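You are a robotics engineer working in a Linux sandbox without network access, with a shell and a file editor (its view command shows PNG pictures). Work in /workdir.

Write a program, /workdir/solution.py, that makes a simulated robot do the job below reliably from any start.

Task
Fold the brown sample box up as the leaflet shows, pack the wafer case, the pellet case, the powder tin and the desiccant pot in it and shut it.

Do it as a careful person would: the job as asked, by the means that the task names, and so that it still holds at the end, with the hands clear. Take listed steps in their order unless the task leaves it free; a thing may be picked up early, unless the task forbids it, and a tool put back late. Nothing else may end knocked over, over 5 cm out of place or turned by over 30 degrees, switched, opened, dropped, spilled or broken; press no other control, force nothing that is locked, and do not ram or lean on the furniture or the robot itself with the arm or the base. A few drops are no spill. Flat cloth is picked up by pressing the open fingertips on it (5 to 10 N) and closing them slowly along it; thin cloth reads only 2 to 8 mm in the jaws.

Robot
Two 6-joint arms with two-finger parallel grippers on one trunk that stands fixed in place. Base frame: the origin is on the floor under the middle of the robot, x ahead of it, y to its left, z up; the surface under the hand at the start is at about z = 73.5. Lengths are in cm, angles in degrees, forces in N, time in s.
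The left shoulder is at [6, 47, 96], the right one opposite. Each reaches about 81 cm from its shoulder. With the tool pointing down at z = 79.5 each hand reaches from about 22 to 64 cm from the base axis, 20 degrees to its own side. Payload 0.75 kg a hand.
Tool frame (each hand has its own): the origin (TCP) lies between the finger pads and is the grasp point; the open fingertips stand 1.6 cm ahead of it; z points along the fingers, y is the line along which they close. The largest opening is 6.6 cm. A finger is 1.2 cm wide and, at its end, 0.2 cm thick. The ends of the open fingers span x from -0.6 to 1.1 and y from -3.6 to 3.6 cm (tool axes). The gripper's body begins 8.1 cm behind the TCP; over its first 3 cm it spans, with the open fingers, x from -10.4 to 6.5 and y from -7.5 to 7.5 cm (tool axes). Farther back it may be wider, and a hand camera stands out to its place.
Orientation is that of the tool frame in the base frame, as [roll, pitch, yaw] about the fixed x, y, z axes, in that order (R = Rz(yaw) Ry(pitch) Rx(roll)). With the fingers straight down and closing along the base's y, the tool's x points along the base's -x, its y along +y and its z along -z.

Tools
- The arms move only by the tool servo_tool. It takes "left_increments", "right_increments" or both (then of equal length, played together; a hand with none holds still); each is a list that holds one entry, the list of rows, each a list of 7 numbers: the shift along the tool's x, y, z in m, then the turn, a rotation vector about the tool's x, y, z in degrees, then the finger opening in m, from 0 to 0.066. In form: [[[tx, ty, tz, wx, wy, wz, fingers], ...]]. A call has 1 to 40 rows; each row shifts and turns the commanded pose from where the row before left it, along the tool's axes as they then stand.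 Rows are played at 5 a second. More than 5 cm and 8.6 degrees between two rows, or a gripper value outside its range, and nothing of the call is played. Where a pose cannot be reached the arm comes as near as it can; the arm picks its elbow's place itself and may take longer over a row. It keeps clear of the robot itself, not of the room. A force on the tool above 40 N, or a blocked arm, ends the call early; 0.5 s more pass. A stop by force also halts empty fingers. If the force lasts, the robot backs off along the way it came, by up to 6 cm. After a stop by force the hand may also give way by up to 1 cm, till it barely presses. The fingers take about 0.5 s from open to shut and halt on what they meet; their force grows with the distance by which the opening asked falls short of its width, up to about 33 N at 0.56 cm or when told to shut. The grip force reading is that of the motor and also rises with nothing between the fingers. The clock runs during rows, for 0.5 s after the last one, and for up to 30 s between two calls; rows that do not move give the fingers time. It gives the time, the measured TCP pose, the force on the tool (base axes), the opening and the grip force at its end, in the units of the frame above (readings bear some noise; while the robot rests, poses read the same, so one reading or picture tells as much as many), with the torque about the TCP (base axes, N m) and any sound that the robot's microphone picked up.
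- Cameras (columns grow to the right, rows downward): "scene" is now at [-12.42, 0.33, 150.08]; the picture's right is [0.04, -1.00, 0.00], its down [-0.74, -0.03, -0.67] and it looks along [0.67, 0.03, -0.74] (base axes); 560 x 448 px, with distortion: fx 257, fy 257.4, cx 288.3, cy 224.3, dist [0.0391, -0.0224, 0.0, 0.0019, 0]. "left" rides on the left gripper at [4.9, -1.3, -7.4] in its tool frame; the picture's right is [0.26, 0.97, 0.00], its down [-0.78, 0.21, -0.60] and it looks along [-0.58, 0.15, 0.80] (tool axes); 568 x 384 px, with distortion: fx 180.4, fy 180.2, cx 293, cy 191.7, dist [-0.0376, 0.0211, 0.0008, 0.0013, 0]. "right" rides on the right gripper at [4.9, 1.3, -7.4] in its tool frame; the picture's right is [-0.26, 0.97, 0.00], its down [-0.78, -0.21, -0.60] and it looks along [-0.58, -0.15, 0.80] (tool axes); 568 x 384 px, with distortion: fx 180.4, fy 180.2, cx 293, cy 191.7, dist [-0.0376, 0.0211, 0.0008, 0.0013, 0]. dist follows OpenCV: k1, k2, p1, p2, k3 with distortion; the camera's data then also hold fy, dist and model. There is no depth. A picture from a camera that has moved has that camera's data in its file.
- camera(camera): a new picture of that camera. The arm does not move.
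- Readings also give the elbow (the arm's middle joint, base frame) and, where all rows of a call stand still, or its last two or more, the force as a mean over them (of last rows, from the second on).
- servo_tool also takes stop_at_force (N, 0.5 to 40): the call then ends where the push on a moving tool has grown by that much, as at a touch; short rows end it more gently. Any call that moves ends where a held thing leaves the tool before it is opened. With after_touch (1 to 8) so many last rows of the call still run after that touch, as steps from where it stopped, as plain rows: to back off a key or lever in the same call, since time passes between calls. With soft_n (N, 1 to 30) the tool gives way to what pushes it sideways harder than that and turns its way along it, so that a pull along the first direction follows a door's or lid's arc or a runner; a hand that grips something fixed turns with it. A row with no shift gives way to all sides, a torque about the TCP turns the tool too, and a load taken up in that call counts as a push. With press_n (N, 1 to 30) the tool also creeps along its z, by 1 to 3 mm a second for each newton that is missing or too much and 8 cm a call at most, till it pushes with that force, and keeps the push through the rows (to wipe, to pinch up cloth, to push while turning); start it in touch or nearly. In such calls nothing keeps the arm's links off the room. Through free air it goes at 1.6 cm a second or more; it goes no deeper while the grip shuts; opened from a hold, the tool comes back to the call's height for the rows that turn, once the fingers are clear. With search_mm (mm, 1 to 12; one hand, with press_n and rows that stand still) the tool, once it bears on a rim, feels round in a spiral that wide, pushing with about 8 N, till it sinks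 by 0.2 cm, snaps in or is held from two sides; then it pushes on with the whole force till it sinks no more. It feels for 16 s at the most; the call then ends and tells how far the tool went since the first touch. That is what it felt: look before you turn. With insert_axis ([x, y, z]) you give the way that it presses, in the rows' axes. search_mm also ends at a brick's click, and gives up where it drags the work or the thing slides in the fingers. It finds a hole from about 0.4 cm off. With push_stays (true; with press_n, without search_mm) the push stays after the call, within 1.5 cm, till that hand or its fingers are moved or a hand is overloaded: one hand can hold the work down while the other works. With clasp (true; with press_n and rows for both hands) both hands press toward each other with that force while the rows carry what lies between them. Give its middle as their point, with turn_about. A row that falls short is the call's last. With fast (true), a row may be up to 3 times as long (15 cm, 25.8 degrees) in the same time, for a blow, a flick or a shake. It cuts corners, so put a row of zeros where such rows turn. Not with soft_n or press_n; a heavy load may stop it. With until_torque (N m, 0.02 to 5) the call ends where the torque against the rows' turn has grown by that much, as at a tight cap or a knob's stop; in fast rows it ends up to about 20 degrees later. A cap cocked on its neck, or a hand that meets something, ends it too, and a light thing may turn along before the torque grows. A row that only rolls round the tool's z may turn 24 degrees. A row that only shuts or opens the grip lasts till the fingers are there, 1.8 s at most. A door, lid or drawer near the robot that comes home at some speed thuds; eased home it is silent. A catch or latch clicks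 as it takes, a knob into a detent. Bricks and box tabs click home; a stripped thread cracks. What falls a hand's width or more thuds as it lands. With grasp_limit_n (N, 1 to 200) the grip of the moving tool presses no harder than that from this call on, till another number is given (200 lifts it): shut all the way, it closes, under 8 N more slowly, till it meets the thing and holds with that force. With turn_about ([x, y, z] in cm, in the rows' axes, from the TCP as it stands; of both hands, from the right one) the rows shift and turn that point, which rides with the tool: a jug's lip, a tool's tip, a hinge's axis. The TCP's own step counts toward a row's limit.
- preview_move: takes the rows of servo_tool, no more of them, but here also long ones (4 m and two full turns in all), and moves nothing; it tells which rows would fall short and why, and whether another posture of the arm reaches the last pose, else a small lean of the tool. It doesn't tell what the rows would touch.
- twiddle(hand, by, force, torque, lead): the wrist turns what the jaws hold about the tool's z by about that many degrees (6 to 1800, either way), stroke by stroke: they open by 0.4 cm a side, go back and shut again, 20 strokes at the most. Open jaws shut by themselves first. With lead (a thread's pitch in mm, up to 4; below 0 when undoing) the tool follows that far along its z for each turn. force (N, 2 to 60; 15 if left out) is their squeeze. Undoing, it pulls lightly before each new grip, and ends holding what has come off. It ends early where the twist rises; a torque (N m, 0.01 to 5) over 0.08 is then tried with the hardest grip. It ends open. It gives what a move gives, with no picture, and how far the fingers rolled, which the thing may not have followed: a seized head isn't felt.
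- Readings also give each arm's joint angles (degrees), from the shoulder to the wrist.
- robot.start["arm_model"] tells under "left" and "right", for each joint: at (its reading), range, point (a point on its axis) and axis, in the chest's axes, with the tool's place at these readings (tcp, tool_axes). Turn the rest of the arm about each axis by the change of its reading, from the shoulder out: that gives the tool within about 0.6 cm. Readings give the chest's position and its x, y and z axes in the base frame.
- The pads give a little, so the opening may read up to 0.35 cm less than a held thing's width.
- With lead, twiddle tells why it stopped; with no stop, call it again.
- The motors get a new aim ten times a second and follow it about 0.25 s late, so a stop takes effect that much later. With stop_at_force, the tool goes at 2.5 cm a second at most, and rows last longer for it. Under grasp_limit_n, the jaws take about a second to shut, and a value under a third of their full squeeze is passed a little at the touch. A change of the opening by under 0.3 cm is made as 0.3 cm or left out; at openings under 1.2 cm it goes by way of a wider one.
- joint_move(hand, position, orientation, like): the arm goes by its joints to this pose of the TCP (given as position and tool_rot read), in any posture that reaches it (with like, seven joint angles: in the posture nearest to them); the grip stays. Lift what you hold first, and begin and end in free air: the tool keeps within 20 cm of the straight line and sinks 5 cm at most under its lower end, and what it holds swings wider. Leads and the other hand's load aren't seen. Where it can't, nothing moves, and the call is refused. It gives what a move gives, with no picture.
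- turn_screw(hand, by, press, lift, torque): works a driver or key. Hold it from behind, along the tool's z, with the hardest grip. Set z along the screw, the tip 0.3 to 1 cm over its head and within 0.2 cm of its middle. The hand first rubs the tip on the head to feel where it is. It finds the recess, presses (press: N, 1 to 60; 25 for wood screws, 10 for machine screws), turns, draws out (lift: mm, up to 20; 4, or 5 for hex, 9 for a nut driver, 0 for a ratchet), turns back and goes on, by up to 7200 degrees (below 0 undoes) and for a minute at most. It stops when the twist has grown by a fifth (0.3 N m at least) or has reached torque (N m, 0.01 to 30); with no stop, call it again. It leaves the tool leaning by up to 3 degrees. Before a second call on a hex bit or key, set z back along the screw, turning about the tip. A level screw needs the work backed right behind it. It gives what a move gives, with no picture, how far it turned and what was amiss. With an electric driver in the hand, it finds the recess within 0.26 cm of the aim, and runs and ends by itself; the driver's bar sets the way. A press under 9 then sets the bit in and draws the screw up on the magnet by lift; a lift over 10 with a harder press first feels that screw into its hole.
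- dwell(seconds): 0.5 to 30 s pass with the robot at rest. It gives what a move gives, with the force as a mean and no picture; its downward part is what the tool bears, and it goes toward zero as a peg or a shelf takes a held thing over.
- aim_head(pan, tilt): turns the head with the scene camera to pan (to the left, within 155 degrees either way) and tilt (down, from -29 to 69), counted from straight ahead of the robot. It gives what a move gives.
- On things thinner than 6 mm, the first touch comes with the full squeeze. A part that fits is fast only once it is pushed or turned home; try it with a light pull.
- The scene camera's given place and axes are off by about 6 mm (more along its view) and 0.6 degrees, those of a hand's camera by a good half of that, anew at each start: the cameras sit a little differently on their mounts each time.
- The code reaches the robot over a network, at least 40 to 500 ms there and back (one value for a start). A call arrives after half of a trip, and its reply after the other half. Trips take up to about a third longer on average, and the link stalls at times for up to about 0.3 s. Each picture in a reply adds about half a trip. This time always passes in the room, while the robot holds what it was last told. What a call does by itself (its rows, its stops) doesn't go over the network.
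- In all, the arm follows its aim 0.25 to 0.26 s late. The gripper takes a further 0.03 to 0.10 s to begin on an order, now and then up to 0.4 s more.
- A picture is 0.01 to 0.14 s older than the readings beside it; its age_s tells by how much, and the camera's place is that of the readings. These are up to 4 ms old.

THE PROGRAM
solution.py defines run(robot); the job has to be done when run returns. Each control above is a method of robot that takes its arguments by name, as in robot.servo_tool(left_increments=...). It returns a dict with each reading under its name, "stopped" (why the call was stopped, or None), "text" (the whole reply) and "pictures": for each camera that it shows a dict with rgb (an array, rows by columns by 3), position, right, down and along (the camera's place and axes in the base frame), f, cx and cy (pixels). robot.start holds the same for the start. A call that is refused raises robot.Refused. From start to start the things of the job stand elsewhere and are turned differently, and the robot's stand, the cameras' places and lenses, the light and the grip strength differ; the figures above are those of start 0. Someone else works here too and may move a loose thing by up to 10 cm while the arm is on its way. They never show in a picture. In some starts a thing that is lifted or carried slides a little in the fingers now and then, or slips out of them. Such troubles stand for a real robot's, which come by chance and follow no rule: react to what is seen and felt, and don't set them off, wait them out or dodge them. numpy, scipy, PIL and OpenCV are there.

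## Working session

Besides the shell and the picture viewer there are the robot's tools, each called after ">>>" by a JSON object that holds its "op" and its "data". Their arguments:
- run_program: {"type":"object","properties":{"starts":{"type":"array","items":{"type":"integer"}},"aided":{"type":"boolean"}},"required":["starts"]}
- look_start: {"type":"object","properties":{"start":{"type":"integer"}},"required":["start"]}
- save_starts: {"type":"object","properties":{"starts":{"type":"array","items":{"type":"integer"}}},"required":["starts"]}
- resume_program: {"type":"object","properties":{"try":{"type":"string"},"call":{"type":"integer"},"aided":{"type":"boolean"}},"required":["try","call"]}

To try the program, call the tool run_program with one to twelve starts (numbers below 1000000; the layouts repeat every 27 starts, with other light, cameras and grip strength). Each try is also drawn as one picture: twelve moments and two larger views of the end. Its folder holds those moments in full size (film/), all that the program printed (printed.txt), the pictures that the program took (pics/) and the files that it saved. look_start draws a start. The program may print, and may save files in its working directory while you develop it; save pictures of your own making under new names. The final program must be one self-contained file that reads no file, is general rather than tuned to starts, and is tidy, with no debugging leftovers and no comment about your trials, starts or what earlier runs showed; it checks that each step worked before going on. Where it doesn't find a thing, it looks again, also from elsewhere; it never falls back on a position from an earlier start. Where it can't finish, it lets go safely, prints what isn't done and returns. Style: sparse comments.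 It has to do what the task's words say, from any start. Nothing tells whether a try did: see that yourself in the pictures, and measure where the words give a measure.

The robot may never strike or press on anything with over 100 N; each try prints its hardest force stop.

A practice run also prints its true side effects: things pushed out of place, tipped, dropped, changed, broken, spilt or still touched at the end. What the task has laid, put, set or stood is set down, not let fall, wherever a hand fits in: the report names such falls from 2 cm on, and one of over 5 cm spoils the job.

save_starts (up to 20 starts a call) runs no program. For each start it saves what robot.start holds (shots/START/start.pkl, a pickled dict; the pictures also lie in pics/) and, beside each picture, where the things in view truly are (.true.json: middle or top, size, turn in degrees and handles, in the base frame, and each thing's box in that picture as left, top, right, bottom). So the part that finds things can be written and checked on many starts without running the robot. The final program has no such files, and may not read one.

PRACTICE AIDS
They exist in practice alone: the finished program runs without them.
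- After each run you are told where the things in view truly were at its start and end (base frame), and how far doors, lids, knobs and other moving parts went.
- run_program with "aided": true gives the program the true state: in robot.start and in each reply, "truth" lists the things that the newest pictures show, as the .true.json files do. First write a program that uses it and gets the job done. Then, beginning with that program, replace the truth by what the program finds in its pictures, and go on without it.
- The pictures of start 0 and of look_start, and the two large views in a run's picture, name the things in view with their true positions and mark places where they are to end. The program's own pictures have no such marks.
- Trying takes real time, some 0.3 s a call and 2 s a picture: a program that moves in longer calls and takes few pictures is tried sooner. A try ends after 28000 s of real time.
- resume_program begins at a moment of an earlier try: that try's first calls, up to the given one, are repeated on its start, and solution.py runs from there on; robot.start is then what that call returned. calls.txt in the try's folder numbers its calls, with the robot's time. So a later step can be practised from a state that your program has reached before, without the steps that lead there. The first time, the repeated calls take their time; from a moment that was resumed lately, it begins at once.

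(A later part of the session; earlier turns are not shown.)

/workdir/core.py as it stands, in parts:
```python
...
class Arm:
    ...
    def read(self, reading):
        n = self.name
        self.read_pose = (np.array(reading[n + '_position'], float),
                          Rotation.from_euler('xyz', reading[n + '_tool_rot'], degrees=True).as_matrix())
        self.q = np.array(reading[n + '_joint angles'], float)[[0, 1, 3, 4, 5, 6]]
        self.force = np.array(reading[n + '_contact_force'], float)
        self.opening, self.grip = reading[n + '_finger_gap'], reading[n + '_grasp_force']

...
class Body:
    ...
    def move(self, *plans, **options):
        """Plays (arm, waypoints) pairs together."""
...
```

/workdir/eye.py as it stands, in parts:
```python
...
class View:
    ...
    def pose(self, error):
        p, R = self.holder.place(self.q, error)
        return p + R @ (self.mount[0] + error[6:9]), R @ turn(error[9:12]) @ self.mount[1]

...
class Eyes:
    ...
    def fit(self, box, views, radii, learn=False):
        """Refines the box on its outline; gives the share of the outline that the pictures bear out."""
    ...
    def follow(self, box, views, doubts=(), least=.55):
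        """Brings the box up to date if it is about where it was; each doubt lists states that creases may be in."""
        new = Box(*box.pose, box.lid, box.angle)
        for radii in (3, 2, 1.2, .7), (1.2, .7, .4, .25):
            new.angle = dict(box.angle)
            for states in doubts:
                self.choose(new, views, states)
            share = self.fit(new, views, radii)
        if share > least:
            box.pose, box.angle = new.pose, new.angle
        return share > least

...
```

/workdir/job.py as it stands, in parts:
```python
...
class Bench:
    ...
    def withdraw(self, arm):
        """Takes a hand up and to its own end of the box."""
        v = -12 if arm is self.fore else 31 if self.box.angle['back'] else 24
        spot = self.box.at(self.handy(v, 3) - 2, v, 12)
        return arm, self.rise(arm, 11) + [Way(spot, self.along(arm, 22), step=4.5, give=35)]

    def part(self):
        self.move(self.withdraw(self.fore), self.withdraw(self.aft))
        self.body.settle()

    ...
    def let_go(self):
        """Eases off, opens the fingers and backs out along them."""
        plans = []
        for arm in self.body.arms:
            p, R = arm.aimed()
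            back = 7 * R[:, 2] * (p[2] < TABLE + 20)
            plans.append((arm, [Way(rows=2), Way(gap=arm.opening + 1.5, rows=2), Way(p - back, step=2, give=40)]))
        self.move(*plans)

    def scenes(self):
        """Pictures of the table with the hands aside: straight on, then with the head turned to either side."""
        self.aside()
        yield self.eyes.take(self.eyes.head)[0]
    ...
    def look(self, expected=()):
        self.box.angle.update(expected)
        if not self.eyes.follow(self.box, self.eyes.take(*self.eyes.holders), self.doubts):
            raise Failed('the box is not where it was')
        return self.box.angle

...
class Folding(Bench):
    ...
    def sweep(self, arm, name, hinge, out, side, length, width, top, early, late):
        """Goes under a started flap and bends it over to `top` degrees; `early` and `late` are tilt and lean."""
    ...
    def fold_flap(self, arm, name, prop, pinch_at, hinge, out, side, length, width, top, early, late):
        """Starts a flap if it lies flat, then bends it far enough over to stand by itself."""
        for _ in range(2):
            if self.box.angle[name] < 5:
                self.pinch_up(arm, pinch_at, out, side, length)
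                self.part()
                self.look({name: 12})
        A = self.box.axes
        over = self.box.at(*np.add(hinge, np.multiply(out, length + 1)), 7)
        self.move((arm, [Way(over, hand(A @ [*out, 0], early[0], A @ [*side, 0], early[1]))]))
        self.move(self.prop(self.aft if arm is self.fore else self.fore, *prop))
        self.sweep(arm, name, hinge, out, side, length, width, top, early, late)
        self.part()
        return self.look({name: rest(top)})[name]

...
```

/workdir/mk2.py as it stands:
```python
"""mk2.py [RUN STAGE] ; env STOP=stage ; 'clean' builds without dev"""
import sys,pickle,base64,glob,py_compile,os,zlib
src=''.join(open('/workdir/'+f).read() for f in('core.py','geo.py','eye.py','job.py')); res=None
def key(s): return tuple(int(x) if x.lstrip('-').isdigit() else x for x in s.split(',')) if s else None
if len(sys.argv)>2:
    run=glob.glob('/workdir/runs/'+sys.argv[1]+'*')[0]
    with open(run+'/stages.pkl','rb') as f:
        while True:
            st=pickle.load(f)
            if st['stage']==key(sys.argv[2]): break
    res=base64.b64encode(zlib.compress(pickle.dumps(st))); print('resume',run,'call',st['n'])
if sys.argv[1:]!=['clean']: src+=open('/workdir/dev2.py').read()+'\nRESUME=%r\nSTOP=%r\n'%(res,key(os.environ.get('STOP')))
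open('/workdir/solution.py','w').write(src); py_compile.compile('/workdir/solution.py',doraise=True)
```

```bash
cd /workdir && python3 - <<'E'
s=open('eye.py').read()
s=s.replace("""        for radii in (3, 2, 1.2, .7), (1.2, .7, .4, .25):
            new.angle""","""        self.fit(new, views, (3, 2, 1.2))
        for radii in (2, 1.2, .7), (1.2, .7, .4, .25):
            new.angle""")
open('eye.py','w').write(s)
s=open('job.py').read()
s=s.replace("""            self.move(*plans)
            self.part()
            self.look()
""","""            self.move(*plans)
            self.box.pose = goal.pose.copy()
            self.part()
            self.look()
""")
s=s.replace("31 if self.box.angle['back'] else 24","30 if self.box.angle['front'] > 78 else 24")
s=s.replace("""        self.sweep(arm, name, hinge, out, side, length, width, top, early, late)
        self.part()""","""        self.sweep(arm, name, hinge, out, side, length, width, top, early, late)
        self.move(self.withdraw(arm))
        self.part()""")
open('job.py','w').write(s)
E
tail -8 /tmp/m0/log.txt | sed 's/  */ /g' | cut -c1-130; ls -la --time-style=full-iso /tmp/m0/log.txt /tmp/m4/log.txt; grep -A75 "STEP fold_wing -1 call 202" /tmp/m0/log.txt | grep -E "^ :|LOOK" | head -24
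```

```text
 : 374 back=30
LOOK 377 3 0.96 [42.4 5.3 -0.7] d [-0. -0. 0.] top=70/90 inner=95/90 back=30/30 lid=1/1 nFE=85/89 fFE=85/89
 . 378 718.2 l aim [ -2.52 -14.53 18.49] err [ 0. 0. -0.] push [0. 0. 0.] F [ -0. -0. -11.] gap 4.1 0.0
 . 378 718.2 r aim [-2.02 33.71 18.49] err [ 0. -0. -0.] push [0. 0. 0.] F [ 0. 1. -11.] gap 6.6 0.0
 . 379 720.5 l aim [-10.85 -41.59 22.5 ] err [ 0. 0. -0.] push [0. 0. 0.] F [19. -0. -0.] gap 6.6 -0.0
 . 379 720.5 r aim [-9.78 52.41 22.5 ] err [-0. 0. -0.] push [0. 0. 0.] F [18. 0. -1.] gap 6.6 -0.0
 : 379 lid=2
END 720.5 front=90 top=90 inner=90 back=31 lid=2 flap=49 nS=90 nFE=89 nBE=85 nW=90 fS=90 fFE=89 fBE=86 fW=90 pel[ 3.2 -2.3 1.2] de
-rw-r--r-- 1 agent agent 42203 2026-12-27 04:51:12.635688073 +0000 /tmp/m0/log.txt
-rw-r--r-- 1 agent agent 49609 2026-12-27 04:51:15.188351669 +0000 /tmp/m4/log.txt
LOOK 208 3 0.96 [44.1 16.2 -3.4] d [-0.  -0.   0.1] nFE=84/89 nW=0/0 fFE=83/89
LOOK 214 3 0.96 [44.1 16.2 -3.2] d [-0.  -0.   0.1] nFE=84/89 nW=0/0 fFE=83/89
LOOK 220 3 0.97 [44.1 16.2 -3.1] d [-0.   0.   0.1] nFE=84/89 nW=0/0 fFE=83/89
LOOK 226 3 0.97 [44.1 16.2 -3. ] d [-0.   0.   0.1] nFE=84/89 nW=0/0 fFE=83/89
 : 228 nW=5
 : 229 nW=12
 : 231 nW=9
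LOOK 234 3 0.96 [44.6 16.5 -1.3] d [-0.1  0.1  0.2] nFE=84/89 nW=10/9 fFE=84/89
 : 237 nW=180
 : 238 nW=95
LOOK 242 3 0.97 [44.6 16.4 -0.9] d [-0.   0.   0.1] nFE=84/89 nW=94/93 fFE=83/89
 : 243 nW=92
 : 244 flap=5
 : 245 flap=14
 : 247 flap=11
LOOK 250 3 0.97 [44.7 17.5 -0.7] d [-0.  -0.   0.2] flap=11/11 nFE=84/89 fFE=83/89
 : 253 flap=105
 : 254 flap=53
LOOK 258 3 0.97 [44.8 17.6 -1.1] d [-0.   0.   0.2] flap=50/51 nFE=84/89 fFE=83/89
 : 259 flap=50
```

```bash
cd /workdir && grep -A26 -m1 "STEP raise_back" /tmp/m0/log.txt | sed 's/  */ /g' | cut -c1-130 | grep -v " l aim"; grep -A14 "STEP raise_back" runs/033*/log.txt | head -0; sed -n '/STAGE raise_back/,/STAGE shut/p' runs/033*/log.txt | grep -v TRUTH | sed 's/rot \[[^]]*\]//; s/  */ /g' | cut -c1-120
```

```text
STEP raise_back call 324 t 581.7
 . 326 594.3 r aim [-7.66 15.56 11.41] err [0.12 0.16 0.05] push [0. 0. 2.] F [-17. -25. -1.] gap 0.21 8.0
 : 326 back=35 lid=16
 . 327 599.6 r aim [-0. 31. 15.] err [ 0. 0. -0.] push [0. 0. 0.] F [19. 4. -1.] gap 3.0 0.0
 : 327 back=9 lid=1
LOOK 330 3 0.95 [41.8 4.6 0.3] d [-0. -0. -0.] top=84/91 back=8/9 lid=1/1 nFE=85/89 fFE=84/89
 . 331 608.1 r aim [-2. 2.24 19.34] err [ 0. 0.03 -0.07] push [-0. 1. -0.] F [-19. -19. -1.] gap 6.6 0.2
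 : 331 back=82 lid=24 nBE=89 fBE=89
 . 332 611.8 r aim [-2. 29. 10.] err [-0.02 0. -0.05] push [0. 0. 0.] F [13. 4. -5.] gap 6.6 -0.0
 : 332 back=28 lid=-2
 : 333 back=30 nBE=86
 . 334 615.4 r aim [-1.91 31. 12. ] err [ 0. -0. 0.] push [0. 0. 0.] F [ -1. 0. -12.] gap 6.6 -0.0
LOOK 337 3 0.96 [42.2 4.8 -0. ] d [0. 0. 0.1] top=84/90 back=30/31 lid=1/-0 nFE=85/89 fFE=85/89
STEP raise_back call 337 t 615.4
 . 339 628.2 r aim [-2. 2.24 19.34] err [-0.03 0. -0.06] push [ 0. 1. -0.] F [-19. -19. -2.] gap 6.6 0.2
 : 339 back=82 lid=25 nBE=89
 . 340 631.9 r aim [-2. 29. 10.] err [-0.01 0. -0.04] push [0. 0. 0.] F [16. 5. -8.] gap 6.6 -0.0
 : 340 back=27 lid=-1
 : 341 nBE=86
 . 342 635.5 r aim [-2.18 31. 12. ] err [ 0. -0. 0.] push [0. 0. 0.] F [ -1. 0. -12.] gap 6.6 -0.0
 : 342 back=30
# STAGE raise_back() call 202
515.5 r aim [ 42.1 -16.1 12. ] err [ 0.11 -0.06 0.05] push [0. 0. 0.] F [ 7. 4. -1.] gap 4.29 0.1
515.5 l aim [42.1 17.9 12. ] err [-0.08 -0.49 0.06] push [0. 0. 0.] F [ 7. -3. -2.] gap 4.33 0.0
520.1 r aim [ 42.1 -11.43 3.6 ] err [0.04 0.13 0.11] push [ 0. 3. -15.] F [ 5. 3. 18.] gap 0.88 21.9
529.8 l aim [34.44 11.46 11.41] err [ 0.11 -0. -0.01] push [0. 0. 2.] F [-6. 8. -3.] gap 0.26 8.6
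533.3 l aim [34.44 13.91 13.47] err [-0.09 -0.31 -0.04] push [0. 0. 0.] F [ 0. -0. -4.] gap 2.97 0.1
542.7 l aim [40. -1.46 19.34] err [-0.17 10.56 -1.47] push [ 0. -1. -0.] F [-4. 4. -1.] gap 6.6 0.5
545.8 l aim [40. -1.46 19.34] err [-0.02 -0.03 -0.05] push [ 0. -1. -0.] F [-6. 7. 0.] gap 6.6 0.2
549.5 l aim [40. 15.99 12.58] err [-0.12 -0.39 0.2 ] push [0. 0. 0.] F [ 2. -0. 3.] gap 6.58 0.0
# STAGE shut_lid() call 213
```

```bash
cd /workdir && ls && wc -l core.py geo.py eye.py job.py dev2.py mk2.py sim2.py && cat core.py
```

```text
__pycache__
armfit.py
ba.pkl
ba.py
cal1.pkl
cal1.py
cal2.py
calib.pkl
calib2.pkl
cam.py
core.py
core_ctx6.py
core_ctx7.py
dev.py
dev0.py
dev2.py
dev_ctx6.py
e.py
exp1.py
exp10.py
exp11.py
exp12.py
exp2.py
exp3.py
exp4.py
exp5.py
exp6.py
exp7.py
exp8.py
exp9.py
eye.py
eye_ctx7.py
f.sh
feas.py
fit0.py
fold.py
fold_ctx6.py
fr1.py
fr2.py
geo.py
gf.sh
grid.py
job.py
job0.py
kin.py
kin0.py
lay.py
lg.sh
lib.py
lib0.py
mk.py
mk.sh
mk2.py
mock.py
mosaic.py
pics
plot.py
pv.py
pv2.py
runs
shape.py
sheet.py
shots
sim.py
sim2.py
sl.sh
solution.py
start0
stiff.py
t1.py
t2.py
t3.py
t4.py
t5.py
t6.py
t7.py
tr.sh
two.sh
v
  256 core.py
  103 geo.py
  299 eye.py
  740 job.py
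  100 dev2.py
   13 mk2.py
   55 sim2.py
 1566 total
import copy
import itertools

import cv2
import numpy as np
from scipy.linalg import block_diag
from scipy.spatial import ConvexHull
from scipy.spatial.transform import Rotation

TABLE = 73.5
UP = np.array([0., 0., 1.])
TIP = np.array([.3, 0., 1.6])


def unit(v):
    v = np.asarray(v, float)
    return v / np.linalg.norm(v, axis=-1, keepdims=True)


def turn(axis, degrees=None):
    """Rotation about an axis, or by a rotation vector in degrees."""
    v = np.asarray(axis, float) if degrees is None else unit(axis) * degrees
    return cv2.Rodrigues(np.radians(v))[0]


def rx(a):
    return turn([a, 0, 0])


def ry(a):
    return turn([0, a, 0])


def rz(a):
    return turn([0, 0, a])


def rotvec(R):
    return Rotation.from_matrix(R).as_rotvec(degrees=True)


def sin(a):
    return np.sin(np.radians(a))


def cos(a):
    return np.cos(np.radians(a))


def atan2(y, x):
    return np.degrees(np.arctan2(y, x))


def wrap(a):
    return (a + 180) % 360 - 180


def hand(across, tilt, side, lean):
    """Tool axes that close along `across`, tilted that way, with the camera on `side` and leaning there."""
    z = -(cos(lean) * (sin(tilt) * across + cos(tilt) * UP) + sin(lean) * side)
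    x = unit(side - z * (z @ side))
    return np.array([x, np.cross(z, x), z]).T


def finger(R, towards, gap):
    """The tip of the finger that lies `towards` a direction, in tool axes."""
    return TIP + [0, np.sign(R[:, 1] @ towards) * gap / 2, 0]


DOWN = np.diag([-1., 1., -1.])


class Failed(Exception):
    pass


# ---------------------------------------------------------------- arms

LOW = np.array([-175, -104, 14, -175, 13, -175.])
HIGH = np.array([175, 70, 178, 175, 126, 175.])
STIFFNESS = np.array([1.35, 5.5, 5.5, 1.15, 2.5, 0.2])      # N m per degree
SAG = np.array([0, 0.6, 0.2, 0, 0.2, 0])
DEAD_BAND = np.array([0.03, 0.62, 0.4, 0.25, 0.28, 0.1])
UPPER_ARM, FOREARM, HAND = np.array([5.955, 0, 30]), 30., 19.97
TRUNK = 25.      # an upright hand has to stay ahead of this
LEANS = np.array([[0, 0, 0]] + [[a * cos(b), a * sin(b), 0] for a in range(2, 41, 2) for b in range(0, 360, 30)])


class Arm:
    """One arm. `error` holds its joint offsets, camera mount and base offset, as seen by its camera."""

    def __init__(self, name, reading):
        self.name = name
        self.sign = -1 if name == 'left' else 1
        self.shoulder = np.array([6., -47. * self.sign, 96.])
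        self.error = np.zeros(18)
        self.read(reading)
        self.halted()

    def read(self, reading):
        n = self.name
        self.read_pose = (np.array(reading[n + '_position'], float),
                          Rotation.from_euler('xyz', reading[n + '_tool_rot'], degrees=True).as_matrix())
        self.q = np.array(reading[n + '_joint angles'], float)[[0, 1, 3, 4, 5, 6]]
        self.force = np.array(reading[n + '_contact_force'], float)
        self.opening, self.grip = reading[n + '_finger_gap'], reading[n + '_grasp_force']

    def halted(self):
        """Counts on from the measured pose, which is only roughly the commanded one."""
        self.sent, self.aim, self.pull, self.adrift = self.read_pose, self.q, self.q, True
        self.slack, self.push = np.zeros(6), np.zeros(3)
        self.gap = float(np.clip(self.opening - .6 * (self.grip > 3), 0, 6.6))

    def chain(self, q):
        """Nominal TCP place and axes, and each joint's axis and a point on it."""
        s = self.sign
        R1 = rz(s * q[0])
        R2 = R1 @ ry(q[1])
        R3 = R2 @ ry(q[2])
        R4 = R3 @ rz(s * q[3])
        R5 = R4 @ ry(q[4])
        elbow = self.shoulder + R2 @ UPPER_ARM
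        wrist = elbow + FOREARM * R3[:, 2]
        axes = np.array([s * UP, R1[:, 1], R1[:, 1], s * R3[:, 2], R4[:, 1], s * R5[:, 2]])
        points = np.array([self.shoulder, self.shoulder, elbow, wrist, wrist, wrist])
        return wrist + HAND * R5[:, 2], R5 @ rz(s * q[5]), axes, points

    def place(self, q, error=None):
        """True TCP place and axes at these joint readings."""
        e = self.error if error is None else error
        p, R = self.chain(q + e[:6])[:2]
        B = turn(e[15:])
        return self.shoulder + e[12:15] + B @ (p - self.shoulder), B @ R

    def joints(self, p, R, near):
        """Joint readings that put the TCP there, in the posture nearest to `near`; None if out of reach."""
        e, s = self.error, self.sign
        B = turn(e[15:]).T
        R = B @ R
        w = B @ (p - self.shoulder - e[12:15]) - HAND * R[:, 2]
        upper = np.linalg.norm(UPPER_ARM)
        c = (w @ w - upper ** 2 - FOREARM ** 2) / (2 * upper * FOREARM)
        if abs(c) > 1:
            return None
        bend, kink, waist = np.degrees(np.arccos(c)), atan2(UPPER_ARM[0], UPPER_ARM[2]), atan2(w[1], w[0])
        q1 = atan2(np.hypot(w[0], w[1]), w[2]) - atan2(FOREARM * sin(bend), upper + FOREARM * c) - kink
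        M = (rz(waist) @ ry(q1 + bend + kink)).T @ R
        q3, q4 = s * atan2(M[1, 2], M[0, 2]), np.degrees(np.arccos(np.clip(M[2, 2], -1, 1)))
        q5 = s * atan2(M[2, 1], -M[2, 0])
        options = np.array([[s * waist, q1, bend + kink, q3, q4, q5],
                            [s * waist, q1, bend + kink, q3 + 180, -q4, q5 + 180]]) - e[:6]
        options = near + wrap(options - near)
        return options[np.abs(options - near)[:, 3:5].sum(1).argmin()]

    def reach(self, p, R, point=TIP, give=16):
        """Joints that bring a point of the hand to p, with its axes at most `give` degrees from R; or None."""
        for lean in LEANS[np.linalg.norm(LEANS, axis=1) <= give + .1]:
            S = turn(lean) @ R
            q = self.joints(p - S @ point, S, self.aim)
            if q is not None and (LOW < q).all() and (q < HIGH).all():
                tcp, axes = self.chain(q)[:2]
                if tcp[0] > TRUNK + 9.5 * max(axes[0, 2], 0):
                    return q

    def tip(self, point=TIP):
        p, R = self.place(self.q)
        return p + R @ point

    def aimed(self, point=TIP):
        p, R = self.place(self.aim)
        return p + R @ point, R

    def row(self, q, push, gap, point):
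        """Rows that take the joints to q and bear with `push`, allowing for their give and friction."""
        p, R, axes, points = self.chain(q)
        pull = q + (np.cross(axes, p + R @ point - points) @ push) / 100 / STIFFNESS
        self.slack = np.clip(self.slack + (pull - self.pull) / .15, -1, 1)
        self.aim, self.pull, self.push, self.gap = q, pull, push, gap
        p, R = self.chain(pull - SAG + DEAD_BAND * self.slack)[:2]
        p0, R0 = self.sent
        self.sent = (p, R)
        w = rotvec(R0.T @ R)
        n = int(max(np.linalg.norm(p - p0) / 4.95, np.linalg.norm(w) / 8.55)) + 1
        return [[*((R0 @ turn(w * i / n)).T @ (p - p0) / n / 100), *(w / n), gap / 100] for i in range(n)]

    def rows(self, ways):
        def solve(p, R):
            q = self.reach(p, R, way.point, way.give)
            if q is None:
                raise Failed('the %s hand cannot reach %s' % (self.name, p.round()))
            return q
        out = []
        for way in ways:
            p0, R0 = self.aimed(way.point)
            p1 = p0 if way.p is None else np.asarray(way.p, float)
            w = rotvec(R0.T @ self.place(solve(p1, R0 if way.R is None else way.R))[1])
            f0, f1 = self.push, np.zeros(3) if way.push is None else np.asarray(way.push, float)
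            g0, g1 = self.gap, self.gap if way.gap is None else float(np.clip(way.gap, 0, 6.6))
            n = int(max(np.linalg.norm(p1 - p0) / way.step, np.linalg.norm(w) / 7.5, way.rows - .5)) + 1
            for k in np.arange(1, n + 1) / n:
                gap = g0 + (g1 - g0) * k
                if k < 1 and min(abs(gap - self.gap), abs(gap - g1)) < .31:
                    gap = self.gap
                out += self.row(solve(p0 + (p1 - p0) * k, R0 @ turn(w * k)), f0 + (f1 - f0) * k, gap, way.point)
        return [[float(x) for x in r] for r in out]


class Way:
    """A waypoint for a point of the hand; `step` is in cm per row, `push` the force to bear with."""

    def __init__(self, p=None, R=None, gap=None, push=None, step=3.5, rows=1, point=TIP, give=16):
        self.p, self.R, self.gap, self.push = p, R, gap, push
        self.step, self.rows, self.point, self.give = step, rows, np.asarray(point, float), give


class Body:
    def __init__(self, robot):
        self.robot = robot
        self.arms = self.left, self.right = Arm('left', robot.start), Arm('right', robot.start)
        self.clicks = 0

    def call(self, control, **arguments):
        try:
            reply = getattr(self.robot, control)(**arguments)
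        except self.robot.Refused as refusal:
            raise Failed(refusal)
        for arm in self.arms:
            arm.read(reply)
            arm.adrift |= arm.name + ' hand out of reach' in reply['text']
        self.clicks += reply['text'].partition('heard:')[2].split('\n')[0].count('click')
        return reply

    def move(self, *plans, **options):
        """Plays (arm, waypoints) pairs together."""
        planned = {arm: copy.copy(arm) for arm, _ in plans}
        rows = {arm: planned[arm].rows(ways) for arm, ways in plans}
        n = max(map(len, rows.values()))
        for arm, r in rows.items():
            vars(arm).update(vars(planned[arm]))
            r += [[0., 0., 0., 0., 0., 0., arm.gap / 100]] * (n - len(r))
        for i in range(0, n, 40):
            chunks = {arm.name + '_increments': [r[i:i + 40]] for arm, r in rows.items()}
            stopped = self.call('servo_tool', **chunks, **options)['stopped']
            if stopped:
                for arm in rows:
                    arm.halted()
                raise Failed(stopped)

    def settle(self):
        """Makes the commanded poses those that the rows count from; the hands have to be in free air."""
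        for arm in self.arms:
            if arm.adrift:
                p, R = arm.sent
                self.call('joint_move', hand=arm.name, position=p.tolist(), like=np.insert(arm.aim, 2, 0).tolist(),
                          orientation=Rotation.from_matrix(R).as_euler('xyz', degrees=True).tolist())
                arm.adrift = False
```

```bash
cd /workdir && cat geo.py && cat eye.py
```

```text
# ---------------------------------------------------------------- the box

CARD = .25


def panels():
    """Each panel's parent, crease (a point and the axis that folds it up) and outline in the flat blank.

    u runs across the blank, v from the front wall towards the lid."""
    def both(half):
        return half + [(-u, v) for u, v in half[::-1]]
    out = {'base': (None, None, None, both([(8.1, -7.68), (8.1, 7.63)]))}
    for name, parent, v, half in (('front', 'base', -7.68, [(8.22, -7.68), (8.22, -12.5)]),
                                  ('top', 'front', -12.5, [(7.91, -12.5), (7.87, -13.2)]),
                                  ('inner', 'top', -13.2, [(7.87, -13.2), (7.6, -17.8)]),
                                  ('back', 'base', 7.63, [(8.12, 7.63), (8.12, 12.4)]),
                                  ('lid', 'back', 12.4, [(7.88, 12.4), (7.88, 26.7)]),
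                                  ('flap', 'lid', 26.7, [(7.25, 26.7), (6.05, 30.68)])):
        out[name] = (parent, (0, v), (np.sign(v), 0), both(half))
    for s, n in ((-1, 'near '), (1, 'far ')):
        for name, parent, point, axis, outline in (
                ('side', 'base', (8.1, 0), (0, -s), [(8.1, -7.3), (12.95, -7.3), (12.95, 7.22), (8.1, 7.22)]),
                ('front ear', n + 'side', (0, -7.35), (-1, 0),
                 [(8.5, -7.35), (8.5, -13.37), (11.8, -13.37), (12.77, -11.35), (12.77, -7.35)]),
                ('back ear', n + 'side', (0, 7.3), (1, 0),
                 [(8.5, 7.3), (12.77, 7.3), (12.77, 10.75), (11.8, 12.8), (8.5, 12.8)]),
                ('wing', 'lid', (7.75, 0), (0, -s), [(7.8, 13.0), (8.7, 13.28), (9.75, 14.13), (10.65, 15.37),
                                                     (11.7, 17.4), (11.7, 24.5), (7.8, 26.03)])):
            out[n + name] = (parent, (s * point[0], point[1]), axis, [(s * u, v) for u, v in outline])
    return out


PANELS = panels()
CREASES = list(PANELS)[1:]


class Box:
    """Where the box is and how far its creases are folded. `lid` is 1 with the lid to the left, else -1."""

    def __init__(self, x, y, yaw, lid, angle=None):
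        self.pose, self.lid = np.array([x, y, yaw], float), lid
        self.angle = dict(angle or dict.fromkeys(CREASES, 0.))

    @property
    def axes(self):
        return rz(self.pose[2]) * [1, self.lid, 1]

    def at(self, u, v, h=0.):
        return np.array([*self.pose[:2], TABLE]) + self.axes @ [u, v, h]

    def frames(self, **angles):
        """For each panel, the axes and origin that take its part of the flat blank into the room."""
        out = {'base': (self.axes, self.at(0, 0, CARD / 2))}
        for name in CREASES:
            parent, point, axis, _ = PANELS[name]
            (R, origin), fold = out[parent], turn([*axis, 0], angles.get(name, self.angle[name]))
            out[name] = R @ fold, origin + R @ (np.eye(3) - fold) @ [*point, 0]
        return out

    def on(self, panel, points, **angles):
        """Where points (u, v, height over the card's middle) of the flat blank go with their panel."""
        R, origin = self.frames(**angles)[panel]
        return np.asarray(points, float) @ R.T + origin

    def corners(self):
        return np.vstack([np.array(PANELS[n][3]) @ R.T[:2] + origin for n, (R, origin) in self.frames().items()])

    def rim(self):
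        R, origin = (np.array(a)[RIM_PANEL] for a in zip(*self.frames().values()))
        return np.einsum('nij,nj->ni', R, RIM) + origin

    def hides(self, eye, rays, panels=PANELS, **angles):
        """Which of the rays from `eye` meet one of the panels."""
        hit, frames = np.zeros(len(rays), bool), self.frames(**angles)
        for name in panels:
            R, origin = frames[name]
            corners = np.array(PANELS[name][3]) @ R.T[:2] + origin - eye
            walls = np.cross(corners, np.roll(corners, 1, 0))
            hit |= (walls * np.sign(walls @ corners.mean(0))[:, None] @ rays.T > 0).all(0)
        return hit


def lineage(name):
    """The creases that carry a panel."""
    return [] if name == 'base' else [name] + lineage(PANELS[name][0])


def rim():
    """Points along the edges of all panels, the directions of those edges, and whose they are."""
    out = []
    for i, (_, _, _, outline) in enumerate(PANELS.values()):
        outline = np.c_[outline, np.zeros(len(outline))]
        for a, b in zip(outline, np.roll(outline, 1, 0)):
            length = np.linalg.norm(b - a)
            for s in np.linspace(.4, length - .4, int(length / .6)) if length > 1.2 else ():
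                out.append((a + unit(b - a) * s, unit(b - a), outline.mean(0), i))
    return map(np.array, zip(*out))


RIM, RIM_ALONG, RIM_MIDDLE, RIM_PANEL = rim()
CARRIES = np.array([[crease in lineage(name) for crease in CREASES] for name in PANELS])


# ---------------------------------------------------------------- seeing the box

class Head:
    """Carries the scene camera; its `error` is laid out like an arm's."""
    name, q = 'scene', None

    def __init__(self):
        self.error = np.zeros(18)

    def place(self, q, error=None):
        return np.zeros(3), np.eye(3)


class View:
    """A picture, sorted into card (1), bare surroundings (-1) and what the dark robot may hide (0)."""

    def __init__(self, picture, holder):
        self.holder, self.q = holder, holder.q
        self.lens = np.array([[picture['f'], 0, picture['cx']], [0, picture.get('fy', picture['f']), picture['cy']], [0, 0, 1.]])
        self.dist = np.array(picture.get('dist', [0] * 5), float)
        p, R = holder.place(self.q, np.zeros(18))
        axes = Rotation.from_matrix(np.array([picture[k] for k in ('right', 'down', 'along')]).T).as_matrix()
        self.mount = R.T @ (picture['position'] - p), R.T @ axes
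        rgb = cv2.GaussianBlur(picture['rgb'].astype(np.float32), (0, 0), .7)
        bright = rgb[rgb.mean(2) >= .75 * np.percentile(rgb.mean(2), 92)] + 1
        warmth = bright[:, 0] / bright[:, 2]
        self.rgb = rgb / np.median(bright[warmth < 1.12 * np.percentile(warmth, 20)], 0)
        red, blue = self.rgb[..., 0], self.rgb[..., 2]
        self.brown = red - blue
        card = (self.brown > .115 * (red + blue)) & (self.brown > .07)
        self.sort = np.where(card, 1., np.where(self.rgb.mean(2) > .5, -1., 0.)).astype(np.float32)
        self.aim()

    def pose(self, error):
        p, R = self.holder.place(self.q, error)
        return p + R @ (self.mount[0] + error[6:9]), R @ turn(error[9:12]) @ self.mount[1]

    def aim(self):
        self.eye, self.axes = self.pose(self.holder.error)

    def project(self, points):
        x, y, z = np.moveaxis((np.asarray(points) - self.eye) @ self.axes, -1, 0)
        x, y = (np.clip(a / np.maximum(z, 1e-3), -3, 3) for a in (x, y))
        k1, k2, p1, p2, k3 = self.dist
        r = x * x + y * y
        k = 1 + (k1 * r + k2 * r * r + k3 * r ** 3) * (r < 5)
        x, y = x * k + 2 * p1 * x * y + p2 * (r + 2 * x * x), y * k + 2 * p2 * x * y + p1 * (r + 2 * y * y)
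        return np.stack([x, y], -1) * self.lens.diagonal()[:2] + self.lens[:2, 2]

    def rays(self, pixels):
        flat = cv2.undistortPoints(np.asarray(pixels, float).reshape(-1, 1, 2), self.lens, self.dist)[:, 0]
        return np.c_[flat, np.ones(len(flat))] @ self.axes.T

    @staticmethod
    def sample(image, pixels):
        return cv2.remap(image, pixels.astype(np.float32), None, cv2.INTER_LINEAR)

    def plan(self, centre, half, scale):
        """The picture laid on the level plane through `centre`, and where each of its pixels lies."""
        x, y = np.meshgrid(*[np.arange(-h, h + scale / 2, scale) for h in half], indexing='ij')
        spots = np.stack([x, y, 0 * x], -1) + centre
        return self.sample(self.rgb, self.project(spots)), spots

    def grid(self, centre, radius=36):
        """Rays towards the surroundings of a point, and the signed area of card that each one sees."""
        scale = np.linalg.norm(centre - self.eye) / self.lens[0, 0]
        step = int(np.clip(.6 / scale, 2, 6))
        v, u = np.mgrid[:self.sort.shape[0]:step, :self.sort.shape[1]:step].reshape(2, -1)
        rays, sort = unit(self.rays(np.c_[u, v])), self.sort[v, u]
        near = (np.linalg.norm(np.cross(rays, centre - self.eye), axis=1) < radius) & (sort != 0)
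        return rays[near], sort[near] * (step * scale) ** 2

    def outline(self, box, radius):
        """Compares the box's outline with the picture, within `radius` cm.

        Gives how far the edge lies outside each point (pixels), the weight of that, how it changes with
        the box's pose and creases and with the camera's pose, and which points should have been seen."""
        frames = box.frames()
        R, origin = (np.array(a)[RIM_PANEL] for a in zip(*frames.values()))
        points, along, middle = (np.einsum('nij,nj->ni', R, a) for a in (RIM, RIM_ALONG, RIM_MIDDLE))
        out = unit(np.cross(points + origin - self.eye, along))
        out *= np.sign(np.sum(out * (points - middle), 1))[:, None]
        points += origin + R[:, :, 2] * CARD / 2 * np.sign(np.sum(out * R[:, :, 2], 1))[:, None]
        pixels = self.project(points)
        keep = ((pixels > 5) & (pixels < np.array(self.sort.shape[::-1]) - 6)).all(1)
        keep &= ~box.hides(self.eye, points + .15 * out - self.eye) & ~box.hides(self.eye, points + .6 * out - self.eye)
        if not keep.any():
            return None
        points, along, out, pixels, panel = (a[keep] for a in (points, along, out, pixels, RIM_PANEL))
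        normal = unit((self.project(points + .01 * along) - pixels) @ [[0, 1], [-1, 0]])
        scale = np.sum((self.project(points + .01 * out) - pixels) * normal, 1) / .01
        normal, scale = normal * np.sign(scale)[:, None], np.abs(scale)
        span = np.maximum(radius * scale, 2)

        steps = np.linspace(-1, 1, 41)
        line = pixels[:, None] + (span[:, None] * steps)[..., None] * normal[:, None]
        width = np.maximum(span / 20, 1)[:, None, None] * normal[:, None]
        drop = self.sample(self.brown, line - width) - self.sample(self.brown, line + width)
        inside, outside = (self.sample(self.sort, line + k * (width + 2 * normal[:, None])) for k in (-1, 1))
        drop *= (inside > .3) & (outside < -.3)
        best = (drop * (1 - .5 * steps ** 2)).argmax(1)
        drop = np.maximum(drop - .7 * drop[np.arange(len(best)), best, None], 0) * (np.abs(np.arange(41) - best[:, None]) < 12)
        found = drop.max(1) > .012
        offset = span * (drop @ steps) / (drop.sum(1) + 1e-9)
        weight = found / (1 + (offset / np.maximum(span / 3, 1)) ** 2) / (1 + (.15 * scale) ** 2 + (span / 4) ** 2)

        pull = out * scale[:, None]
        by_box = [pull[:, 0], pull[:, 1], np.radians(np.cross(points - box.at(0, 0), pull)[:, 2])]
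        for name, carried in zip(CREASES, CARRIES[panel].T):
            (S, origin), (_, point, axis, _) = frames[name], PANELS[name]
            by_box.append(carried * np.radians(np.cross((points - origin) @ S - [*point, 0], pull @ S) @ [*axis, 0]))
        by_camera = -np.c_[pull, np.radians(np.cross(points - self.eye, pull))]
        due = (inside[:, 20] != 0) & (outside[:, 20] != 0)
        return offset, weight, np.array(by_box).T, by_camera, due, found & (np.abs(offset) < 1 + .25 * scale)

    def sensitivity(self):
        """How the camera's place and axes change with the errors of what holds it."""
        poses = [self.pose(self.holder.error + step) for step in np.eye(18) * .01]
        return np.array([[*(eye - self.eye), *rotvec(axes @ self.axes.T)] for eye, axes in poses]).T / .01


class Eyes:
    """Follows the box in the pictures, and learns the errors of the arms and cameras from the flat blank."""

    DOUBT = np.tile([1, 1, 1, 3, 3, 3, .35, .35, .35, .35, .35, .35, .5, .5, .5, .4, .4, .4], (3, 1))
    DOUBT[2, 6:12] = .7
    JITTER = np.array([.05, .05, .05, .1, .1, .1, .4])

    def __init__(self, body):
        self.robot, self.head = body.robot, Head()
        self.holders = [*body.arms, self.head]
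        self.knowledge = np.diag(self.DOUBT.ravel() ** -2)

    def take(self, *holders):
        return [View(self.robot.camera(camera=h.name)['pictures'][h.name], h) for h in holders]

    def fit(self, box, views, radii, learn=False):
        """Refines the box on its outline; gives the share of the outline that the pictures bear out."""
        n = 3 + len(CREASES)
        angles = np.array([box.angle[name] for name in CREASES])
        x = start = np.r_[box.pose, angles, np.ravel([h.error for h in self.holders])]
        prior = block_diag(np.diag(np.r_[5, 5, 10, np.where(angles == 0, 1e-3, 5)] ** -2),
                           self.knowledge * (1 if learn else 1e6))
        for radius in radii:
            H, g, seen = prior.copy(), prior @ (start - x), np.zeros(2)
            for view in views:
                compared = view.outline(box, radius)
                if compared is None:
                    continue
                offset, weight, by_box, by_camera, due, met = compared
                A = np.zeros((len(offset), len(x) + 1))
                A[:, :n], A[:, -1] = by_box, offset
                if learn:
                    first = n + 18 * self.holders.index(view.holder)
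                    A[:, first:first + 18] = by_camera @ view.sensitivity()
                C = np.c_[by_camera, np.ones(len(offset))] * self.JITTER
                WA, WC = A.T * weight, C.T * weight
                M = WA @ A - WA @ C @ np.linalg.solve(WC @ C + np.eye(7), WC @ A)
                H, g, seen = H + M[:-1, :-1], g + M[:-1, -1], seen + [(due & met).sum(), due.sum()]
            x = x + np.linalg.solve(H, g)
            box.pose = x[:3]
            box.angle.update(zip(CREASES, np.where(angles == 0, 0, x[3:n])))
            if learn:
                for holder, error in zip(self.holders, x[n:].reshape(3, 18)):
                    holder.error = error
                for view in views:
                    view.aim()
        if learn:
            self.knowledge = np.linalg.inv(np.linalg.inv(H)[n:, n:])
        return seen[0] / (seen[1] + 20)

    def sight_fingers(self, arm, views):
        """Refines a hand camera's mount from the ends of the open fingers, which are dark in all pictures."""
        view, light = views[0], np.max([v.rgb.mean(2) for v in views], 0)
        p, R = arm.place(view.q)
        x, z = np.meshgrid(np.arange(-.9, 1.6, .03), np.arange(-.5, 3.5, .03))
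        for y in -3.3, 3.3:
            dark = view.sample(light, view.project(p + np.stack([x, 0 * x + y, z], -1) @ R.T)) < .5
            end = z[dark].max(initial=0)
            if not .3 < end < 3.3:
                continue
            seen = np.array([x[dark & (z > end - .5)].mean(), y, end])
            ray = seen - R.T @ (view.eye - p)
            across = np.eye(3) - np.outer(unit(ray), unit(ray))
            H, first = np.zeros((3, 54)), 18 * self.holders.index(arm) + 6
            H[:, first:first + 6] = across @ np.c_[np.eye(3), np.radians(np.cross(np.eye(3), ray)).T] / .04
            self.knowledge = self.knowledge + H.T @ H
            change = np.linalg.solve(self.knowledge, H.T @ across @ (TIP + [0, y, 0] - seen) / .04)
            for holder, error in zip(self.holders, change.reshape(3, 18)):
                holder.error = holder.error + error
            view.aim()
            p, R = arm.place(view.q)

    def choose(self, box, views, states):
        """Folds the box to whichever of these states, or its present one, covers the card in the pictures best."""
        states = [{name: box.angle[name] for name in states[0]}] + states
        moving = [n for n in PANELS if set(states[0]) & set(lineage(n))]
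        score = np.r_[2., np.zeros(len(states) - 1)]
        for view in views:
            rays, area = view.grid(box.at(0, 0))
            free = ~box.hides(view.eye, rays, set(PANELS) - set(moving))
            rays, area = rays[free], area[free]
            score += [area @ box.hides(view.eye, rays, moving, **state) for state in states]
        box.angle.update(states[score.argmax()])

    def follow(self, box, views, doubts=(), least=.55):
        """Brings the box up to date if it is about where it was; each doubt lists states that creases may be in."""
        new = Box(*box.pose, box.lid, box.angle)
        self.fit(new, views, (3, 2, 1.2))
        for radii in (2, 1.2, .7), (1.2, .7, .4, .25):
            new.angle = dict(box.angle)
            for states in doubts:
                self.choose(new, views, states)
            share = self.fit(new, views, radii)
        if share > least:
            box.pose, box.angle = new.pose, new.angle
        return share > least

    def search(self, view, angle=None, lids=(1, -1)):
        """Finds the box anywhere on the table in a scene picture."""
        rays, area = view.grid(np.array([45., 0, TABLE]), 62)
        spots = view.eye + rays * ((TABLE - view.eye[2]) / rays[:, 2:])
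        count, labels, stats, _ = cv2.connectedComponentsWithStats((view.sort > 0).astype(np.uint8))
        pixel = view.project(spots).round().astype(int)
        blob = labels[pixel[:, 1], pixel[:, 0]] * (spots[:, 0] < 72)
        middle = spots[blob == 1 + np.bincount(blob, minlength=count + 1)[1:].argmax()].mean(0)

        def guess(yaw, lid):
            box = Box(*middle[:2], yaw, lid, angle)
            box.pose[:2] += (middle - spots[box.hides(view.eye, rays)].mean(0))[:2]
            return box

        def overlap(box):
            return area @ box.hides(view.eye, rays)
        boxes = [max((guess(yaw, lid) for yaw in range(-90, 90, 8)), key=overlap) for lid in lids]
        for box in boxes:
            self.fit(box, [view], (3, 2, 1.2, .8))
        return max(boxes, key=overlap)


# ---------------------------------------------------------------- seeing the things to pack

# Length, width (none if round), height, and the top's lightness, redness and greenness with their leeway.
THINGS = {'pellet case': (4.8, 3.6, 1.8, (.62, -.5, -.08), (.35, .32, .2)),
          'desiccant pot': (3.6, None, 2., (.8, .55, -.06), (.35, .36, .14)),
          'wafer case': (4.6, 4.6, 1.8, (.42, 0, 0), (.28, .14, .1)),
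          'powder tin': (4.4, None, 2., (.95, 0, 0), (.25, .12, .08))}
LABEL = np.array([.95, 0, 0])


def find_thing(view, box, name, centre, half, avoid=(), scale=.1):
    """The best match for a thing's top within `half` cm of `centre`: how good it is, its place and its turn."""
    length, width, height, colour, leeway = THINGS[name]
    image, spots = view.plan([*centre[:2], TABLE + height], np.add(half, 6), scale)
    x, y = np.meshgrid(*[np.arange(-round(6 / scale), round(6 / scale) + 1) * scale] * 2, indexing='ij')
    radius = np.hypot(x, y)

    def mean(values, zone):
        return cv2.filter2D(values.astype(np.float32), -1, zone / zone.sum())
    grads = [cv2.Sobel(image, -1, dy, dx) / 8 / scale for dx, dy in ((1, 0), (0, 1))]
    xx, yy, xy = (np.sum(a * b, 2) for a, b in ((grads[0],) * 2, (grads[1],) * 2, grads))
    field = np.array([xx - yy, 2 * xy]) / (xx + yy + .06 ** 2)
    tint = image @ np.array([[1 / 3, 1, -.5], [1 / 3, 0, 1], [1 / 3, -1, -.5]], np.float32)
    card = box.hides(view.eye, spots.reshape(-1, 3) - view.eye).reshape(spots.shape[:2])
    clutter = (tint[..., 1] > .07) & (mean(card, radius < 1.2) < .01)
    trust = 1 / (1 + (mean(clutter, np.abs(radius - 4.7) < 1.2) / .22) ** 2)
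    trust *= np.interp(np.linalg.norm(spots[..., :2], axis=2), (79, 88), (1, .5))
    trust *= (np.abs(spots[..., :2] - centre[:2]) <= half).all(2)
    for spot in avoid:
        trust *= np.linalg.norm(spots[..., :2] - spot[:2], axis=2) > 3.3

    def misfit(zone, expected):
        return np.sum(((mean(tint, zone) - expected) / leeway) ** 4, 2)
    label = misfit(radius < .9, .8 * LABEL + .2 * np.array(colour))
    best = 0., None, 0.
    for yaw in range(0, 90 if width == length else 180, round(50 * scale)) if width else [0]:
        if width:
            a, b = np.abs(x * cos(yaw) + y * sin(yaw)) - length / 2, np.abs(y * cos(yaw) - x * sin(yaw)) - width / 2
            depth, normal = -np.maximum(a, b), yaw + 90 * (b > a)
        else:
            depth, normal = length / 2 - radius, atan2(y, x)
        edge = np.exp(-(depth / (1.1 * scale)) ** 2)
        shape = sum(cv2.filter2D(f, -1, edge * k(2 * normal) / edge.sum()) for f, k in zip(field, (cos, sin)))
        score = trust * shape / (1 + (label + misfit(np.abs(depth - .4) < .2, colour)) / 2)
        at = np.unravel_index(score.argmax(), score.shape)
        if score[at] > best[0]:
            best = score[at], spots[at], yaw
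    return best


def bare_table(view):
    """Spots on the table, how far the bare top reaches around each, and the x of the table's near edge."""
    image, spots = view.plan([45, 0, TABLE], (27, 72), .5)
    bare = (image.mean(2) > .72) & (np.ptp(image, axis=2) < .13)
    room = cv2.distanceTransform(np.pad(bare, 1).astype(np.uint8), cv2.DIST_L2, 5)[1:-1, 1:-1] * .5
    edge = np.percentile(spots[(room > 1.2).argmax(0), 0, 0][np.abs(spots[0, :, 1]) < 45], 30) - 1.2
    return spots.reshape(-1, 3), room.ravel(), edge
```

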